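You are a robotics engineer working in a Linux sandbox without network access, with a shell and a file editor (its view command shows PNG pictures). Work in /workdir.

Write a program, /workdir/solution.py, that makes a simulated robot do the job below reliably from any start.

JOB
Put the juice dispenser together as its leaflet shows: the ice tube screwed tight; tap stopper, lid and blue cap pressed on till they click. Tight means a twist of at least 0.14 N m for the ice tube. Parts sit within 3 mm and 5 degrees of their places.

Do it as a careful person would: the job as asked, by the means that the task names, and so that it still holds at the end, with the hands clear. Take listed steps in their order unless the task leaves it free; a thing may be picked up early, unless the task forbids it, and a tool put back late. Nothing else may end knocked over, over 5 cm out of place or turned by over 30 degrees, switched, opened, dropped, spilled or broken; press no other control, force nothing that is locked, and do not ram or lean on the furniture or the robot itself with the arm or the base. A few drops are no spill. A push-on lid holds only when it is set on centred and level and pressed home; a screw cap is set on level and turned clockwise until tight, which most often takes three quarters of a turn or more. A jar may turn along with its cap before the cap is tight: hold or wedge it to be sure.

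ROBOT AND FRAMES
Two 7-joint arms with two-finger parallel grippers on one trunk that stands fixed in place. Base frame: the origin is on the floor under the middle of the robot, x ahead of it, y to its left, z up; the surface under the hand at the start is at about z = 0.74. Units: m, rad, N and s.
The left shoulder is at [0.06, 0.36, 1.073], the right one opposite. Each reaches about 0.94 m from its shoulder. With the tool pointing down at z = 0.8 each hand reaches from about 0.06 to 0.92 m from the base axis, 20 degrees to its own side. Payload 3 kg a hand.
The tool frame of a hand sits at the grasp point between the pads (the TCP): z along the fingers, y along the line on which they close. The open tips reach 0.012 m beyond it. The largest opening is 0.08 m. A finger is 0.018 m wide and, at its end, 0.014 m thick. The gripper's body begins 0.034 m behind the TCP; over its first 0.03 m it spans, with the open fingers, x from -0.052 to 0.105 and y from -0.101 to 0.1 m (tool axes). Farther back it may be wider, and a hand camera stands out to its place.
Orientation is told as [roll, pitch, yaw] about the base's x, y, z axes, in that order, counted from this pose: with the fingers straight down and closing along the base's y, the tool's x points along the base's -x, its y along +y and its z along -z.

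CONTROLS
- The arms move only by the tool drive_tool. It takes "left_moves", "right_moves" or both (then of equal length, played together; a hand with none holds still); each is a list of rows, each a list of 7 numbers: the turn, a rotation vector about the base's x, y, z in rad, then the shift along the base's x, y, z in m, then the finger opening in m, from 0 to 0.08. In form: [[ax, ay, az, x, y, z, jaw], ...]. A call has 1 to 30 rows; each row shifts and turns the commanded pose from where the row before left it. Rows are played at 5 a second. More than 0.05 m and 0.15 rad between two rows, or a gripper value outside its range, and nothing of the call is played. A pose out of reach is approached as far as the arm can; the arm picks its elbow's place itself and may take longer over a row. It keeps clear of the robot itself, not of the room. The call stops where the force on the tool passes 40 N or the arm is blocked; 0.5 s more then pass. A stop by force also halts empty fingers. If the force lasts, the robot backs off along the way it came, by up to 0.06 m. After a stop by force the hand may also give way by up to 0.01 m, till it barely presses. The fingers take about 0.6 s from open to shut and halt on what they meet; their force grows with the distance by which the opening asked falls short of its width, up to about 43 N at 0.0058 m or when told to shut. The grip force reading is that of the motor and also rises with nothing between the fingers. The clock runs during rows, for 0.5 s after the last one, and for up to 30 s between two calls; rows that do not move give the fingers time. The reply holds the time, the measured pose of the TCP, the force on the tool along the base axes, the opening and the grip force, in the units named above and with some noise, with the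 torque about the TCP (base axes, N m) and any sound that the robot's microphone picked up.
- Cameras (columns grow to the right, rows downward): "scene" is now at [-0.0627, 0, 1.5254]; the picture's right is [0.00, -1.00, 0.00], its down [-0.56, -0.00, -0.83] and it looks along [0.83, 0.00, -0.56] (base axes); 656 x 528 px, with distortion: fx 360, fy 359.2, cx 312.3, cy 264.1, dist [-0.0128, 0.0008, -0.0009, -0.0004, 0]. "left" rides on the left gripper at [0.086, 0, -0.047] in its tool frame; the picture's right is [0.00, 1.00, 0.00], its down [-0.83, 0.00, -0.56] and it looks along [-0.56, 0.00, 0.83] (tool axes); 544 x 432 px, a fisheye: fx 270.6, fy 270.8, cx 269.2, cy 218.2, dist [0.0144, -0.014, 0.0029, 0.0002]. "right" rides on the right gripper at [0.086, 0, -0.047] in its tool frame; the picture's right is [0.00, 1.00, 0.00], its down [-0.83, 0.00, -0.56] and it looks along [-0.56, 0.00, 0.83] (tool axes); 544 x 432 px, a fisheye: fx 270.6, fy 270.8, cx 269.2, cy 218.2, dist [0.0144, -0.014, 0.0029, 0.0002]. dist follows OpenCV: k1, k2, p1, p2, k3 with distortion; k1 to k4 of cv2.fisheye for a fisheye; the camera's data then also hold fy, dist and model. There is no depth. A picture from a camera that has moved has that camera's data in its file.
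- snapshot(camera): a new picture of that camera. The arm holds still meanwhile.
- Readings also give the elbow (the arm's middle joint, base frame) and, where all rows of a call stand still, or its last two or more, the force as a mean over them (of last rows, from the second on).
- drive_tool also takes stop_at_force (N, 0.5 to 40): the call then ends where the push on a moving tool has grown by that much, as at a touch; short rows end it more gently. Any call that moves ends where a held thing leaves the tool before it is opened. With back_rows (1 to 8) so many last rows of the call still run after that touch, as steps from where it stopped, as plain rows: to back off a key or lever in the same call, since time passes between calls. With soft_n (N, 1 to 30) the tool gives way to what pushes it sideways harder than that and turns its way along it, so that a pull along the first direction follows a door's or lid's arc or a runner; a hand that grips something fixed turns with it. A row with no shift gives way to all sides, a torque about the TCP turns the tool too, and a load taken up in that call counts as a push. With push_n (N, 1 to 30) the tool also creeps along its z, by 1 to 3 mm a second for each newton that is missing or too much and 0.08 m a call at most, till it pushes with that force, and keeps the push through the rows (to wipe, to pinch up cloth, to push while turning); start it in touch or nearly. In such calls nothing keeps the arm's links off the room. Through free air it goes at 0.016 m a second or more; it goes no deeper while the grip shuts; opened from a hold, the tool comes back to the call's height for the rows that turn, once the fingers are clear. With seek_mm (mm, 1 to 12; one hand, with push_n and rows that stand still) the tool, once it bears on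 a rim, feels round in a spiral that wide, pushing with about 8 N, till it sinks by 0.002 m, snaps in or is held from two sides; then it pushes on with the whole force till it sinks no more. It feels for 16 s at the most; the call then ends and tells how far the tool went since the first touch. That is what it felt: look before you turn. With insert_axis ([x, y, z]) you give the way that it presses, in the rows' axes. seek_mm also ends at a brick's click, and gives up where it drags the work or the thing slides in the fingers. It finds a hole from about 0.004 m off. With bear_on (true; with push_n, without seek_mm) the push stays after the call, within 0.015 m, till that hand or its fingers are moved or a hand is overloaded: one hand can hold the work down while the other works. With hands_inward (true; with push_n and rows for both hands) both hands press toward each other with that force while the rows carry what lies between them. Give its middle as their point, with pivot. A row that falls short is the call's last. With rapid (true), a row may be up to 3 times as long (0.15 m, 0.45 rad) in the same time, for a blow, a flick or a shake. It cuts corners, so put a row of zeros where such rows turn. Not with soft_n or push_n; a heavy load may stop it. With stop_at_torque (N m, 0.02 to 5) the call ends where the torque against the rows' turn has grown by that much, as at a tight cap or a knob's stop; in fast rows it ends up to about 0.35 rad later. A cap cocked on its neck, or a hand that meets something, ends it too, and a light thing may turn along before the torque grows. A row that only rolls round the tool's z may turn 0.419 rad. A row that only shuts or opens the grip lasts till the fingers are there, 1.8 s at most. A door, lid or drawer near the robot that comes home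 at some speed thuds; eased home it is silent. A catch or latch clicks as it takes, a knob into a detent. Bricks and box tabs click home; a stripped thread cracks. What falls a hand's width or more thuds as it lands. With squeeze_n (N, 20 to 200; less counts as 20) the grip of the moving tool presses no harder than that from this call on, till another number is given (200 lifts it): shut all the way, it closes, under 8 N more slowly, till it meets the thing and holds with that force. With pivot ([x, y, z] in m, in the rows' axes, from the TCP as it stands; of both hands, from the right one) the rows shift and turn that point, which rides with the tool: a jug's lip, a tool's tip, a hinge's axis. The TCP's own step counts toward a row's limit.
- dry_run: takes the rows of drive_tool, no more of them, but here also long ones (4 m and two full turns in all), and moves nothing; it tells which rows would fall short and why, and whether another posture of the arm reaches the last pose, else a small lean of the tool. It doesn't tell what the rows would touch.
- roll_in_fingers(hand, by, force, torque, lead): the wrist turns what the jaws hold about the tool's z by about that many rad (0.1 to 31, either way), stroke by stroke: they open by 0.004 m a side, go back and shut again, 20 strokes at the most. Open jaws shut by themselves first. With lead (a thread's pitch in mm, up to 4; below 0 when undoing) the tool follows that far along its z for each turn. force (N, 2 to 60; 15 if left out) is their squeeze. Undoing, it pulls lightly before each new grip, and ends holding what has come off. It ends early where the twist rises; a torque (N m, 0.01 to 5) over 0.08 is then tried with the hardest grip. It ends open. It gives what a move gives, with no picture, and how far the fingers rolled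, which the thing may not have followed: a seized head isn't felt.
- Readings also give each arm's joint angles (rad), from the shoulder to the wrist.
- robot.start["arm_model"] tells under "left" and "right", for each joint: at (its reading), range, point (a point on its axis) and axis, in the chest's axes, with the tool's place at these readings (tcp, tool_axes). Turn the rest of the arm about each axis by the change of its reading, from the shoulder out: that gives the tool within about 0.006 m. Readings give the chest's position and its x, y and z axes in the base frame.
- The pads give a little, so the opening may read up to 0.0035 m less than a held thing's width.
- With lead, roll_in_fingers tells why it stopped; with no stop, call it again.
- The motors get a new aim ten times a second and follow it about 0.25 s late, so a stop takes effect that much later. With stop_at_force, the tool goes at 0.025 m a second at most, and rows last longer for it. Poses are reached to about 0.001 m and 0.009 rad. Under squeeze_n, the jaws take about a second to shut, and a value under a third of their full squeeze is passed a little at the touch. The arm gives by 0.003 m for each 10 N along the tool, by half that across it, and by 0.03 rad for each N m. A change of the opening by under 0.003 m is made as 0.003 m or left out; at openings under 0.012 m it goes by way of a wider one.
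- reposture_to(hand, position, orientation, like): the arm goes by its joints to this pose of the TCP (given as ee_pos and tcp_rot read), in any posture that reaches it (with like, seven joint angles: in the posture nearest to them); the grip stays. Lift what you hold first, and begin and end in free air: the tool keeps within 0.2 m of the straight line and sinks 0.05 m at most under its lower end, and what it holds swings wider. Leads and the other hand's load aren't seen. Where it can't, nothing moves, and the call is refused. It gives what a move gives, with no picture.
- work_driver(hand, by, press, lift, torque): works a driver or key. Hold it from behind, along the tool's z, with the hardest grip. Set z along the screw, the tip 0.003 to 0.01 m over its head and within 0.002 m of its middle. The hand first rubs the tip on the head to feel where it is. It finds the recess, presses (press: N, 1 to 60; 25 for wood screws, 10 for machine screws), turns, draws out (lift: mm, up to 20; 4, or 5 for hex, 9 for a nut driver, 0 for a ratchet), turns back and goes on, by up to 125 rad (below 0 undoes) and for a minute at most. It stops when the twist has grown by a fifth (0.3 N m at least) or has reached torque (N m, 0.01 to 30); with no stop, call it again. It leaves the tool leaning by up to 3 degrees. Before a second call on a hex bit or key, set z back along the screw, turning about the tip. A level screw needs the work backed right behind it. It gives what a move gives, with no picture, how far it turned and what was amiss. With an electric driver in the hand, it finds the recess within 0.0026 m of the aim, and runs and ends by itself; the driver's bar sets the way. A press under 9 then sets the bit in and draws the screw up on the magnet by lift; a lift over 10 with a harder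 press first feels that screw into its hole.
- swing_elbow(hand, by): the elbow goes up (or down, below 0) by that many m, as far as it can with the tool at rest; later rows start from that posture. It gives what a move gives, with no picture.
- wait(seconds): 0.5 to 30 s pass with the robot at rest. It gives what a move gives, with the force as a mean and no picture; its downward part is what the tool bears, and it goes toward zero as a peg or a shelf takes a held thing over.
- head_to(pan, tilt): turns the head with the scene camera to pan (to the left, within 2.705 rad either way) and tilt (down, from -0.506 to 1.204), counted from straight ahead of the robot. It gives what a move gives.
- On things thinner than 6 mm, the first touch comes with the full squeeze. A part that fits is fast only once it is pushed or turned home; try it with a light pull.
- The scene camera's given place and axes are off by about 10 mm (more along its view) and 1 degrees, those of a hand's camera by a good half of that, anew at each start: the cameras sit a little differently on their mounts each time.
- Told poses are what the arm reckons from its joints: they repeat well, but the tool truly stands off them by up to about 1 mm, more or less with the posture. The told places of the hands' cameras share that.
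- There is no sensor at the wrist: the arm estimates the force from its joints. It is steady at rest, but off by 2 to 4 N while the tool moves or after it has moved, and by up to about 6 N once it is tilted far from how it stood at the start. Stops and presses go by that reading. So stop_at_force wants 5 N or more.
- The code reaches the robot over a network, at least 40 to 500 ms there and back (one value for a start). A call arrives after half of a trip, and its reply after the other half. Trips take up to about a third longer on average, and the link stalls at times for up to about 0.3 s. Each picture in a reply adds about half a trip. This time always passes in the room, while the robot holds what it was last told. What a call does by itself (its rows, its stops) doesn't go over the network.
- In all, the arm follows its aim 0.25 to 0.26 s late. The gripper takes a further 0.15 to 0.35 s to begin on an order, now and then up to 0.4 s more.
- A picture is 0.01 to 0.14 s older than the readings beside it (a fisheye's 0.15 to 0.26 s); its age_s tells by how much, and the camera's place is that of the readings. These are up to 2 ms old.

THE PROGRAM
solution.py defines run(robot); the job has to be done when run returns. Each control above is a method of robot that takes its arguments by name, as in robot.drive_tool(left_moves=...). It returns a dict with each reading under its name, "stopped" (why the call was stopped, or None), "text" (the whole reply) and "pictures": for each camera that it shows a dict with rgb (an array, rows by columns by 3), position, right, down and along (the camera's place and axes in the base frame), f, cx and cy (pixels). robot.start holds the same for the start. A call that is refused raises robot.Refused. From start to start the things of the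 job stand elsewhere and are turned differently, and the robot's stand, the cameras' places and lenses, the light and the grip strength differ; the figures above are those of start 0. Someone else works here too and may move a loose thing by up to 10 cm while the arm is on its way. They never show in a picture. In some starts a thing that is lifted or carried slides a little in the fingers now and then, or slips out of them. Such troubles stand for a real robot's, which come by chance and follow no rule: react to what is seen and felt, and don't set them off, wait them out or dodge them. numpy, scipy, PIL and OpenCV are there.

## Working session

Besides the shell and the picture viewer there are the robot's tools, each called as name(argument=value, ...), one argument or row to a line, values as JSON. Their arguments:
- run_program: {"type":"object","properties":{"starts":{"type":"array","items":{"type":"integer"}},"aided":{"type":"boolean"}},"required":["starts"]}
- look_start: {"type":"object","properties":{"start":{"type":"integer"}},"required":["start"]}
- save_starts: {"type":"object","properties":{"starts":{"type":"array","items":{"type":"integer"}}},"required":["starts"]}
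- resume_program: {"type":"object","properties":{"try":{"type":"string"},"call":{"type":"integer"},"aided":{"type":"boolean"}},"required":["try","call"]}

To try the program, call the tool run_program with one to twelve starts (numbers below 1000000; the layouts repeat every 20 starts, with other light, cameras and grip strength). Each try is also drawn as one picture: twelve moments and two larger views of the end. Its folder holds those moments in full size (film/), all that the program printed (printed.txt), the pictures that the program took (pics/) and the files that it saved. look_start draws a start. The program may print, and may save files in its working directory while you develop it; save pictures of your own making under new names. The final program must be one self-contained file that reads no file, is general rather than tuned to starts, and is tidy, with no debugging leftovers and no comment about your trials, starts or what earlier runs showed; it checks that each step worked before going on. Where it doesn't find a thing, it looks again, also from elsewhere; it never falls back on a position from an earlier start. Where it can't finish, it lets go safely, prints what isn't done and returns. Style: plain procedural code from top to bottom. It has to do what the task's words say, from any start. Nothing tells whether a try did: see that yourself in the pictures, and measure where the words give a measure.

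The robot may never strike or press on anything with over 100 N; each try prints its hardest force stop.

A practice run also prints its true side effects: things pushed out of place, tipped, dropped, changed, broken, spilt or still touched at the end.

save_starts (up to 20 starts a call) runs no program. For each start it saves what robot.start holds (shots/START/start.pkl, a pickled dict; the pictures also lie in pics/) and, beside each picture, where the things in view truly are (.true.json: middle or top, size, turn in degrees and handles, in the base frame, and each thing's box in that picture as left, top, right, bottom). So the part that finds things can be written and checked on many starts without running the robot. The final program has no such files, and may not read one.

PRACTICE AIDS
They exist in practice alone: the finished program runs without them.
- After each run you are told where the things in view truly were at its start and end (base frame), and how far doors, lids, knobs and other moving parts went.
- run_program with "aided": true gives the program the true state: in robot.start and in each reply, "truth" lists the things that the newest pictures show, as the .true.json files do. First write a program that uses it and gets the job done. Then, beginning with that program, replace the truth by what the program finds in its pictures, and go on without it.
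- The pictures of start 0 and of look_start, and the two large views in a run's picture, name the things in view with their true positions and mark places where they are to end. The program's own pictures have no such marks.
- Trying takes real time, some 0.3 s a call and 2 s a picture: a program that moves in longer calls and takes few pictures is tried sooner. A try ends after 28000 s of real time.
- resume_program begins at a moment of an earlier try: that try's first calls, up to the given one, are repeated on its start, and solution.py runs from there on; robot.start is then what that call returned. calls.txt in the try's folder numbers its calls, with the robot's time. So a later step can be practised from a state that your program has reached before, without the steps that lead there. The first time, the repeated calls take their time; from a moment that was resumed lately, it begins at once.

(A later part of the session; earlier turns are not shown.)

```bash
cd /workdir && ls && wc -l src/* && cat src/10_head* src/20_vision*
```

```text
__pycache__
dev
moves.txt
pics
runs
shots
solution.py
src
src_v1
src_v2
src_v3
start0
trace.txt
  171 src/10_head.py
  319 src/20_vision.py
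  278 src/30_motion.py
  273 src/40_find.py
  512 src/50_job.py
 1553 total
"""Puts the juice dispenser together in the leaflet's order, guided by the hand cameras."""
import cv2
import numpy as np
from scipy.ndimage import grey_dilation, maximum_filter
from scipy.optimize import least_squares
from scipy.spatial.transform import Rotation

MM = 0.001
DEG = np.pi / 180
UP = np.array([0.0, 0.0, 1.0])
PIXEL = 1 / 270  # angle of one pixel of a hand camera
FINGERS_DOWN = np.diag([-1.0, 1.0, -1.0])
CAMERA_AT = np.array([0.086, 0.0, -0.047])
CAMERA_ALONG = np.array([-0.562, 0.0, 0.827])
SIDE = {"left": 1, "right": -1}
OTHER = {"left": "right", "right": "left"}
OWN_TRAY = {"left": "tank tray", "right": "parts tray"}

# Shapes in mm, from the lowest point of a thing's axis, with x toward the tap.
#   bodies: solids of revolution, as x of the axis: (z, radius) from the bottom up
#   rims:   further circles (x, z, radius)
#   rods:   edges and thin cylinders (start, end, start radius, end radius)
#   plate:  (bottom z, top z, corners of one half of a flat base)
#   bulk:   further room that it takes (x, top z, radius)
#   mark:   (z, radius, colour) of the circle by which it is recognised
#   rest:   height over the table at which it is laid out
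TRAY = dict(plate=(0, 14, [(-145, 0), (-145, 110), (-130, 125), (130, 125), (145, 110), (145, 0)]), rest=0)
COLUMN = dict(bodies={0: [(12.5, 60.5), (55, 57), (100, 62), (115, 62)]}, rims=[(0, 115, 58.3)],
              mark=(115, 62, "orange"), rest=0)
SHAPES = {
    "tank tray": TRAY,
    "parts tray": TRAY,
    "grid's peg": dict(bodies={0: [(-24, 13), (0, 13)]}),
    "stopper's peg": dict(bodies={0: [(0, 11), (10, 11)]}),
    "column": COLUMN,
    "stand": dict(COLUMN, bodies={**COLUMN["bodies"], 97: [(12.5, 33), (17.5, 33)]},
                  rims=COLUMN["rims"] + [(97, 17.5, 30.6)],
                  rods=[(start, (69, y, 137), 0, 0) for y in (-14.3, 14.3) for start in ((69, y, 92), (61, y, 137))],
                  plate=(4.5, 10.2, [(-66, 0), (-66, 38), (-57.3, 57.8), (-38, 66), (50.7, 66), (119, 45.3),
                                     (130.3, 37), (136, 24), (136, 0)]),
                  bulk=[(56, 137, 17), (90, 12, 50)]),
    "cup": dict(bodies={0: [(0, 27.2), (2.5, 28.5), (20, 28.9)]}, rims=[(0, 20, 25.8)], mark=(20, 29, "black"), rest=4),
    "grid": dict(bodies={0: [(0.3, 21.5), (3.7, 25.3), (6.5, 25.3), (6.5, 29), (11, 29)]},
                 mark=(11, 29, "dotted"), rest=28),
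    "tank": dict(bodies={0: [(4, 5), (16.6, 5)], 97: [(13.5, 11.7), (37.8, 11.7)]},
                 rims=[(0, 135, 62), (0, 134.8, 59), (0, 3.8, 55.4), (97, 37.8, 8.6)],
                 rods=[((0, 0, 10), (0, 0, 130), 55.4, 61.7), ((58, 0, 20.7), (85, 0, 20.7), 6.2, 6.2)],
                 bulk=[(0, 135, 62)], mark=(135, 60.5, None), rest=4),
    "stopper": dict(bodies={0: [(0, 4.7), (1.9, 6.3), (3.7, 6.7), (16.8, 7), (16.8, 13.9), (28.1, 13.7), (30.2, 10.4),
                                (30.8, 7)]}, mark=(28, 14, "red"), rest=4),
    "tube": dict(bodies={0: [(0, 20.5), (14, 20.5), (14, 19.9), (168, 19.8)]}, rims=[(0, 168, 17.1), (0, 0, 7)],
                 mark=(168, 17, "black"), rest=4),
    "lid": dict(bodies={0: [(0.5, 56.5), (9, 58), (9, 65), (13.8, 65.2), (18, 28), (30, 28)]},
                rims=[(0, 30, 21.3), (0, 0.5, 51.4)], mark=(13.5, 65, "orange"), rest=4),
    "cap": dict(bodies={0: [(0.5, 24.5), (16.2, 24.7), (17.5, 22.5), (18.2, 19.5)]}, rims=[(0, 0.5, 20.6)],
                mark=(15, 25, "blue"), rest=4),
}
FACING = ("stand", "tank", "tank tray", "parts tray")  # things that are not round
# Weights of log red, green and blue that make a colour stand out, and the sum from which on it counts as that colour.
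COLOURS = {"orange": ((2, 0, -2), -2), "red": ((2, -3, 1), 0.6), "blue": ((0, -2, 2), 0.1),
           "black": ((-0.5, -0.5, -0.5), -9)}

# The parts in the leaflet's order, in mm and degrees.
#   width, opening: of the grip; tips, tilts: height of the fingertips on the part and their lean, the best first
#   if_fallen: further leans, for a part that lies on its side
#   on, seat: the thing that takes the part, and (x, z) of its place there
#   lead_in: from how far over its place the part can touch; play: how far over it the part rests before it is home
#   peek: from where (back, sideways, up) the hand sees both the part and its place
PARTS = {
    "cup": dict(hand="right", width=57, opening=72, squeeze=20, tips=[9, 12], tilts=[33],
                on="stand", seat=(97, 12), lead_in=6, play=0, peek=(55, 0, 65)),
    "grid": dict(hand="right", width=57, opening=72, squeeze=20, tips=[3.5], tilts=[33],
                 on="stand", seat=(97, 26), lead_in=7, play=2, peek=(55, 0, 65)),
    "tank": dict(hand="left", width=3.5, opening=32, squeeze=200, tips=[110], tilts=[0],
                 on="stand", seat=(0, 105), lead_in=32, play=0, peek=(0, 60, 70)),
    "stopper": dict(hand="right", width=27, opening=41, squeeze=200, tips=[15], tilts=[25], if_fallen=[50, 62, 75],
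                    on="tank", seat=(97, 22), lead_in=16, play=1.5, peek=(35, 0, 40)),
    "tube": dict(hand="left", width=39.5, opening=62, squeeze=200, tips=[144], tilts=[0],
                 on="tank", seat=(0, 5), lead_in=12, play=4, peek=(0, 0, 150)),
    "lid": dict(hand="right", width=55, opening=72, squeeze=200, tips=[19.5], tilts=[0, 10, 20, 27, 32],
                on="tank", seat=(0, 126), lead_in=47, play=1.5, peek=(0, 125, 70)),
    "cap": dict(hand="right", width=49, opening=64, squeeze=200, tips=[4, 11], tilts=[0, 10, 20, 27, 32],
                if_fallen=[38], on="lid", seat=(0, 36), lead_in=11, play=1.5, peek=(0, 60, 40)),
}
# How a hand takes a part that has fallen over: (radius, height, width, least lean, most lean), with the lean
# of the fingers counted from the part's axis, so that 180 is from its underside.
SPARE_GRIPS = {"cup": (0, 10, 57, 155, 180), "grid": (0, 9, 57, 155, 180), "tank": (59.7, 122, 3.5, 0, 50),
               "stopper": (0, 3, 13.5, 155, 180), "tube": (0, 144, 39.5, 0, 90), "lid": (54.5, -4.5, 5.3, 145, 180),
               "cap": (0, 9, 49, 155, 180)}
# The left tool's place and orientation as it passes a part to the right one, and postures with the elbows kept in.
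OFFER_AT, OFFER_TURN = [0.52, 0.0, 1.18], [-90 * DEG, -45 * DEG, 0.0]
PASSING = {"left": [0.33, -0.07, 0.04, 2.27, 1.8, 1.27, -1.45], "right": [0.28, -0.35, 0.0, 2.4, 1.55, 0.9, 0.3]}
TALL = ("tank", "tube")
PRESSED = ("stopper", "lid", "cap")
TO_WALL = 0.28  # from the middle of the tank's tray
TIGHT = 0.35  # N m asked of the wrist, well over the 0.14 that the ice tube needs

readings = {}    # the newest readings of the robot
jaw = {}         # hand: the opening last asked for
parked = set()   # the hands that are out of the way
mount = {}       # camera: how it sits off its told place (shift and turn in its own axes)
table = {}       # camera: the table's height as that camera measures it
known = {}       # thing: its pose (position, axes) as last seen
home = {}        # part: its pose on its tray
held = {}        # hand: its part's name, pose in the tool's frame and width, and the tries left with this grip
in_vain = []     # the poses at which a tool failed to take or leave a part
placed = []      # the parts that are in their places
heard = []       # the sounds of the present step


# ---------------------------------------------------------------- geometry

def turned(rotation_vector):
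    return Rotation.from_rotvec(rotation_vector).as_matrix()


def turn_between(axes, goal):
    return Rotation.from_matrix(goal @ axes.T).as_rotvec()


def toward(angle):
    return np.stack([np.cos(angle), np.sin(angle), 0 * np.asarray(angle, float)], -1)


def wrapped(angle, middle=0.0):
    return (angle - middle + np.pi) % (2 * np.pi) - np.pi + middle


def unit(vectors):
    return vectors / (np.linalg.norm(vectors, axis=-1, keepdims=True) + 1e-12)


def bearing(vector):
    return np.arctan2(vector[1], vector[0])


def combined(frame, pose):
    return frame[0] + frame[1] @ pose[0], Rotation.from_matrix(frame[1] @ pose[1]).as_matrix()


def relative(frame, pose):
    return (pose[0] - frame[0]) @ frame[1], frame[1].T @ pose[1]


def inverse(pose):
    return -pose[0] @ pose[1], pose[1].T


def lean_of(pose):
    return np.arccos(np.clip(pose[1][2, 2], -1, 1))


def are_close(pose, other, millimetres, degrees):
    return (np.linalg.norm(pose[0] - other[0]) < millimetres * MM
            and np.linalg.norm(turn_between(pose[1], other[1])) < degrees * DEG)


def nudged(pose, step, frame):
    """The pose after a step (shift and turn) that is given in a frame."""
    return combined(frame, combined((step[:3], turned(step[3:])), relative(frame, pose)))


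def pointing(heading, tilt=0.0):
    """Tool axes with the camera looking toward heading and the fingers leaning that way by tilt."""
    return turned(heading * UP) @ turned([0, -tilt, 0]) @ FINGERS_DOWN


def tool(hand):
    axes = Rotation.from_euler("xyz", readings[hand + "_tcp_rot"]).as_matrix() @ FINGERS_DOWN
    return np.array(readings[hand + "_ee_pos"], float), axes


# ---------------------------------------------------------------- pictures

def look(robot, camera):
    """Takes a picture at rest and returns it with all that is needed to measure in it."""
    noted(robot.wait(seconds=0.5))
    picture = robot.snapshot(camera=camera)["pictures"][camera]
    axes = np.column_stack([picture["right"], picture["down"], picture["along"]])
    view = dict(picture, camera=camera, axes=Rotation.from_matrix(axes).as_matrix())
    if camera in SIDE:
        position, axes = tool(camera)
        view.update(position=position + axes @ CAMERA_AT, tool=(position, axes),
                    opening=readings[camera + "_opening"])
    return developed(view)


def developed(view):
    """Adds a smoothed picture with lifted shadows, and the slope that its grain alone causes."""
    image = cv2.GaussianBlur(16 * np.sqrt(np.float32(view["rgb"]) + 4), (0, 0), 0.7)
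    slope = np.linalg.norm(np.diff(image[100:-100, 100:-100], axis=1), axis=-1)
    return dict(view, image=image, grain=max(np.percentile(slope, 35), 0.5))


def eye_of(view):
    offset = mount[view["camera"]]
    return view["position"] + view["axes"] @ offset[:3], view["axes"] @ turned(offset[3:])


def pixels(view, points):
    eye, axes = eye_of(view)
    x, y, z = np.moveaxis((points - eye) @ axes, -1, 0)
    off_axis, k = np.hypot(x, y) + 1e-9, view["dist"]
    if view["model"] == "fisheye":
        angle = np.arctan2(off_axis, z)
        bent = angle * np.polyval([k[3], k[2], k[1], k[0], 1], np.minimum(angle, 1.3) ** 2)
    else:
        slope = off_axis / np.maximum(z, 1e-3)
        bent = slope * np.polyval([k[4], k[1], k[0], 1], np.minimum(slope, 1.5) ** 2)
    return np.stack([view["f"] * x * bent / off_axis + view["cx"],
                     view["fy"] * y * bent / off_axis + view["cy"]], -1)


def colours_at(view, points):
    return cv2.remap(view["image"], np.float32(pixels(view, points)), None, cv2.INTER_LINEAR,
                     borderMode=cv2.BORDER_REPLICATE)


def in_sight(view, points):
    """Which points lie in the picture and not behind the camera's own gripper."""
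    height, width = view["rgb"].shape[:2]
    u, v = np.moveaxis(pixels(view, points), -1, 0)
    inside = (u > 3) & (u < width - 4) & (v > 3) & (v < height - 4)
    if "tool" not in view:
        return inside
    position, axes = view["tool"]
    eye = (eye_of(view)[0] - position) @ axes
    ray = (points - position) @ axes - eye
    share = (eye[0] - 9 * MM) / np.maximum(-ray[..., 0], 1e-6)
    _, y, z = np.moveaxis(eye + share[..., None] * ray, -1, 0)
    fingers = (z < 14 * MM) & (abs(y) > view["opening"] / 2 - MM) | (z < -28 * MM)
    return inside & (np.hypot(u - view["cx"], v - view["cy"]) < 262) & ~(fingers & (share < 1.1))


def cones_of(name):
    """The slices of a thing's solid bodies, as (x, bottom z, bottom radius, top z, top radius)."""
    return [(x, *low, *high) for x, profile in SHAPES[name].get("bodies", {}).items()
            for low, high in zip(profile, profile[1:]) if high[0] > low[0]]


def hidden_by(name, pose, points, eye):
    """Which points are covered by the solid bodies of a thing."""
    start = (points - pose[0]) @ pose[1] / MM
    ray = (eye - points) @ pose[1] / MM
    rise = np.where(abs(ray[:, 2]) < 1e-6, 1e-6, ray[:, 2])
    covered = np.zeros(len(points), bool)
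    for x, low, low_radius, high, high_radius in cones_of(name):
        across = start[:, :2] - (x, 0)
        ends = np.sort([(low + 0.2 - start[:, 2]) / rise, (high - 0.2 - start[:, 2]) / rise], axis=0).clip(0, 1)
        nearest = -(across * ray[:, :2]).sum(1) / ((ray[:, :2] ** 2).sum(1) + 1e-9)
        for share in (nearest.clip(*ends), *ends):
            radius = np.interp(start[:, 2] + share * rise, (low, high), (low_radius, high_radius))
            distance = np.linalg.norm(across + share[:, None] * ray[:, :2], axis=1)
            covered |= (ends[1] > ends[0]) & (distance < radius - 0.4)
    return covered


def circle(x, z, radius):
    return (x, 0, z) + radius * toward(np.linspace(0, 2 * np.pi, 40 + int(radius)))


def curves_of(name, eye):
    """The sharp edges and the contours of a thing as chains of points, for an eye in its own frame (mm)."""
    shape = SHAPES[name]
    curves = [circle(*rim) for rim in shape.get("rims", [])]
    for x, profile in shape.get("bodies", {}).items():
        slopes = unit(np.diff([(profile[0][0], 0), *profile, (profile[-1][0], 0)], axis=0))
        for (z, radius), below, above in zip(profile, slopes, slopes[1:]):
            ring = circle(x, z, radius)
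            outward = ((eye - ring) * (ring - (x, 0, z))).sum(1) / radius
            faces = [rise * outward > widening * (eye[2] - z) for rise, widening in (below, above)]
            shows = (faces[0] != faces[1]) | faces[0] & (below @ above < 0.4)
            curves.append(np.where(shows[:, None], ring, np.nan))
    rods = shape.get("rods", []) + [((x, 0, low), (x, 0, high), low_radius, high_radius)
                                    for x, low, low_radius, high, high_radius in cones_of(name)]
    for start, end, start_radius, end_radius in rods:
        along = np.subtract(end, start)
        level = (eye - start) @ along / (along @ along)
        out = eye - start - level * along
        cosine = (start_radius + level * (end_radius - start_radius)) / (np.linalg.norm(out) + 1e-9)
        for side in (1, -1)[:2 if start_radius else 1] if abs(cosine) < 1 else ():
            normal = cosine * unit(out) + side * np.sqrt(1 - cosine ** 2) * unit(np.cross(along, out))
            curves.append(np.linspace(start + start_radius * normal, end + end_radius * normal,
                                      5 + int(np.linalg.norm(along) / 6)))
    bottom, top, corners = shape.get("plate", (0, 0, []))
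    for side in (1, -1):
        for (x0, y0), (x1, y1) in zip(corners, corners[1:]):
            faces_eye = (y0 - y1) * (eye[0] - x0) + (x1 - x0) * (side * eye[1] - y0) > 0
            z = bottom if faces_eye else top
            curves.append(np.linspace((x0, side * y0, z), (x1, side * y1, z), 3 + int(np.hypot(x1 - x0, y1 - y0) / 8)))
    return curves


def outline(view, name, pose):
    """Points and steps along those edges of a thing that the picture should show."""
    eye = eye_of(view)[0]
    curves = curves_of(name, (eye - pose[0]) @ pose[1] / MM)
    points = np.vstack([(curve[1:] + curve[:-1]) / 2 for curve in curves]) * MM @ pose[1].T + pose[0]
    steps = np.vstack([np.diff(curve, axis=0) for curve in curves]) * MM @ pose[1].T
    seen = in_sight(view, points) & ~np.isnan(points[:, 0])
    for other, other_pose in {**known, name: pose}.items():
        seen[seen] = ~hidden_by(other, other_pose, points[seen], eye)
    return points[seen], steps[seen]


def edges_near(view, name, pose, span):
    """Scans across a thing's outline, span pixels to each side in half pixels, for edges in the picture.

    Gives the points, their worth (length in pixels), how their place in the picture (pixels)
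    follows a shift of the point, and the strength and exact place of the edges on each scan.
    """
    points, steps = outline(view, name, pose)
    if len(points) < 8:
        return None
    rays = points - eye_of(view)[0]
    pixel = np.linalg.norm(rays, axis=1, keepdims=True) * PIXEL
    across = np.cross(steps, unit(rays))
    worth = np.linalg.norm(across / pixel, axis=1).clip(0, 8)
    across = unit(across)
    along = np.cross(unit(rays), across)
    places = np.arange(-2 * span - 2, 2 * span + 3) / 2
    scans = points[:, None] + places[:, None] * (across * pixel)[:, None]
    colour = sum(colours_at(view, scans + shift * (along * pixel)[:, None]) for shift in (-1.3, 0, 1.3)) / 3
    slope = np.linalg.norm(colour[:, 2:] - colour[:, :-2], axis=-1)
    before, middle, after = slope[:, :-2], slope[:, 1:-1], slope[:, 2:]
    peak = (middle > before) & (middle >= after)
    strength = peak * middle ** 2 / (middle ** 2 + (2.5 * view["grain"]) ** 2)
    place = places[2:-2] + peak * 0.25 * (after - before) / np.maximum(2 * middle - before - after, 1e-6)
    return points, worth, across / pixel, strength, place


def leverage(points, follow, frame):
    """How the points move in the picture when their thing shifts and turns in a frame."""
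    return np.hstack([follow @ frame[1], np.cross(points - frame[0], follow) @ frame[1]])


def support(views, name, pose, tolerance=1.0):
    """The share of a thing's outline that has an edge in the pictures, and that outline's length."""
    found = length = 0.0
    for view in views:
        edges = edges_near(view, name, pose, int(2 * tolerance) + 1)
        if edges:
            _, worth, _, strength, place = edges
            found += worth @ (strength * np.exp(-0.5 * (place / tolerance) ** 2)).max(1)
            length += worth.sum()
    return found / (length + 20), length


def roughly_fitted(views, name, pose, slack, frame):
    """Tries many poses within slack (shifts and turns), in ever closer rounds, and keeps the best."""
    trials = np.random.default_rng(0).uniform(-1, 1, (3000, 6))
    for narrowing in (1, 0.4, 0.15):
        steps, score = trials * slack * narrowing, np.zeros(len(trials))
        for view in views:
            distance = np.linalg.norm(frame[0] - eye_of(view)[0])
            span = int(np.clip(narrowing * (1.5 * slack[:3].max() / distance + 0.6 * slack[3:].max()) / PIXEL, 4, 50))
            edges = edges_near(view, name, pose, span)
            if edges:
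                points, worth, follow, strength, _ = edges
                width = int(3 + span / 3)
                near = grey_dilation(strength, structure=-np.linspace(-1, 1, 2 * width + 1)[None] ** 2).clip(0)
                column = np.rint(2 * leverage(points, follow, frame) @ steps.T).astype(int) + 2 * span
                score += worth @ np.take_along_axis(near, column.clip(0, 4 * span), 1)
        pose = nudged(pose, steps[score.argmax()] * score.any(), frame)
    return pose


def refined(views, poses, slacks, frames, camera_slack=np.zeros(6)):
    """Draws the outlines of things onto the nearest edges; with camera_slack the mount is fitted too."""
    names, camera = list(poses), views[0]["camera"]
    slack = np.concatenate([slacks[name] for name in names] + [camera_slack])
    moved = np.zeros(len(slack))
    for tolerance in (2.0, 1.4, 1.0, 0.7, 0.7):
        normal, pull = np.eye(len(slack)), -moved
        for view in views:
            for index, name in enumerate(names):
                edges = edges_near(view, name, poses[name], 4)
                if not edges:
                    continue
                points, worth, follow, strength, place = edges
                weights = strength / (1 + (place / tolerance) ** 2) ** 2
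                best = np.arange(len(points)), weights.argmax(1)
                rows = np.zeros((len(points), len(slack)))
                rows[:, 6 * index:6 * index + 6] = leverage(points, follow, frames[name])
                rows[:, -6:] = -leverage(points, follow, eye_of(view))
                weighted = (rows * slack).T * weights[best] * worth / 4
                normal, pull = normal + weighted @ (rows * slack), pull + weighted @ place[best]
        step = np.linalg.solve(normal, pull)
        moved += step
        steps = (step * slack).reshape(-1, 6)
        poses = {name: nudged(poses[name], steps[index], frames[name]) for index, name in enumerate(names)}
        mount[camera] = mount[camera] + steps[-1]
    return poses


def fitted(views, name, pose, slack, frame=None):
    """The pose that fits the pictures best within slack (mm and degrees, in frame or the thing's own)."""
    slack, frame = np.array(slack, float) * np.repeat([MM, DEG], 3), frame or pose
    pose = roughly_fitted(views, name, pose, slack, frame)
    return refined(views, {name: pose}, {name: slack / 2}, {name: frame})[name]


def plan_view(view, centre, half, step):
    """The picture redrawn on the level plane through centre, the plane's points, and which are seen."""
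    ticks = np.arange(-half, half + step / 2, step)
    points = centre + np.stack(np.meshgrid(ticks, ticks, [0.0], indexing="ij"), -1)[:, :, 0]
    return colours_at(view, points), points, in_sight(view, points)


def likeness(view, name, position, half):
    """Maps, around position, how much the picture looks like the thing's marking circle in shape and colour."""
    height, radius, colour = SHAPES[name]["mark"]
    margin = int(radius) + 12
    image, points, seen = plan_view(view, position + height * MM * UP, (half + margin) * MM, MM)
    x, y = np.mgrid[-margin:margin + 1, -margin:margin + 1]
    distance, angle = np.hypot(x, y), np.arctan2(y, x)
    ring = np.exp(-0.5 * ((distance - radius) / 1.2) ** 2)
    ring /= ring.sum()
    along_x, along_y = np.gradient(image, axis=(0, 1))
    energy = (along_x ** 2 + along_y ** 2).sum(-1)
    weight = seen / (energy + view["grain"] ** 2)
    roundness = (cv2.filter2D((along_x ** 2 - along_y ** 2).sum(-1) * weight, -1, ring * np.cos(2 * angle))
                 + cv2.filter2D(2 * (along_x * along_y).sum(-1) * weight, -1, ring * np.sin(2 * angle)))
    contrast = np.zeros_like(roundness)
    if colour:
        tone = 2 * np.log(image)
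        if colour == "dotted":
            cue = 9 * np.float64(cv2.morphologyEx(tone.mean(-1), cv2.MORPH_BLACKHAT, np.ones((7, 7))).clip(0, 0.7))
        else:
            cue = np.maximum(tone @ COLOURS[colour][0], COLOURS[colour][1])
        inner, outer = (cv2.filter2D(cue * seen, -1, zone / zone.sum())
                        / (cv2.filter2D(1.0 * seen, -1, zone / zone.sum()) + 1e-3)
                        for zone in (distance < 0.65 * radius, abs(distance - radius - 7) < 4.5))
        contrast = (inner - outer).clip(-1, 1) * (cv2.filter2D(1.0 * seen, -1, ring) > 0.3)
    cut = slice(margin, -margin)
    return roundness[cut, cut], contrast[cut, cut], points[cut, cut] - height * MM * UP


def candidates(views, name, position, half, count):
    """The likeliest places of an upright thing at position's height, as (score, place), the best first."""
    score = 0
    for view in views:
        roundness, contrast, places = likeness(view, name, position, half)
        score = score + cv2.GaussianBlur(maximum_filter(roundness, 3) + 0.5 * contrast, (0, 0), 0.8)
    peaks = np.argwhere(score == maximum_filter(score, 15))
    peaks = sorted(map(tuple, peaks), key=lambda peak: -score[peak])[:count]
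    return [(score[peak] / len(views), places[peak]) for peak in peaks]


def lying_poses(views, name, spot, half):
    """Poses of a long part on its side, one for each heading: where a strip of its size is greyer than all around."""
    length, radius = SHAPES[name]["mark"][:2]
    plans = [plan_view(view, spot + (radius + 7) * MM * UP, (half + 105) * MM, 3 * MM) for view in views]
    grey = sum(np.where(seen, -np.ptp(np.log(image), axis=-1), -0.3).clip(-0.3) for image, _, seen in plans)
    x, y = np.mgrid[-105:106:3, -105:106:3]
    poses = []
    for angle in np.arange(0, 360, 5) * DEG:
        along, across = abs(x * np.cos(angle) + y * np.sin(angle)), abs(y * np.cos(angle) - x * np.sin(angle))
        beyond = np.maximum(along - length / 2, across - radius)
        strip, around = beyond < 0, (beyond > 6) & (beyond < 18)
        score = cv2.filter2D(grey, -1, strip / strip.sum() - around / around.sum())
        middle = plans[0][1].reshape(-1, 3)[score.argmax()]
        poses.append((middle - length / 2 * MM * toward(angle), turned(angle * UP) @ turned([0, np.pi / 2, 0])))
    return poses


def best_facing(views, name, pose):
    """The pose turned about its own axis as fits the pictures best."""
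    poses = [(pose[0], pose[1] @ turned(angle * UP)) for angle in np.arange(0, 360, 4) * DEG]
    return max(poses, key=lambda each: support(views, name, each, 2.5)[0]) if name in FACING else pose


def find_trays(view):
    """The poses of the teal trays in a picture, from left to right."""
    step = 3 * MM
    centre = np.array([0.6, 0.1, table[view["camera"]] + 10 * MM])
    image, points, seen = plan_view(view, centre, 0.7, step)
    red, green, blue = np.moveaxis(2 * np.log(image), -1, 0)
    teal = seen & (green - red > 0.2) & (blue - red > 0.12) & (blue - green < 0.3)
    teal = cv2.morphologyEx(np.uint8(teal), cv2.MORPH_OPEN, np.ones((3, 3)))
    teal = cv2.morphologyEx(teal, cv2.MORPH_CLOSE, np.ones((9, 9)))
    trays = []
    for contour in cv2.findContours(teal, cv2.RETR_EXTERNAL, cv2.CHAIN_APPROX_SIMPLE)[0]:
        corners = cv2.boxPoints(cv2.minAreaRect(contour))[:, ::-1] * step
        short, long = sorted(np.diff(corners[:3], axis=0), key=np.linalg.norm)
        if abs(np.linalg.norm(short) - 0.25) < 0.04 and abs(np.linalg.norm(long) - 0.29) < 0.05:
            position = points[0, 0] + [*corners.mean(0), -10 * MM]
            trays.append((position, turned(bearing(long * np.sign(long[0])) * UP)))
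    return sorted(trays, key=lambda pose: -pose[0][1])
```

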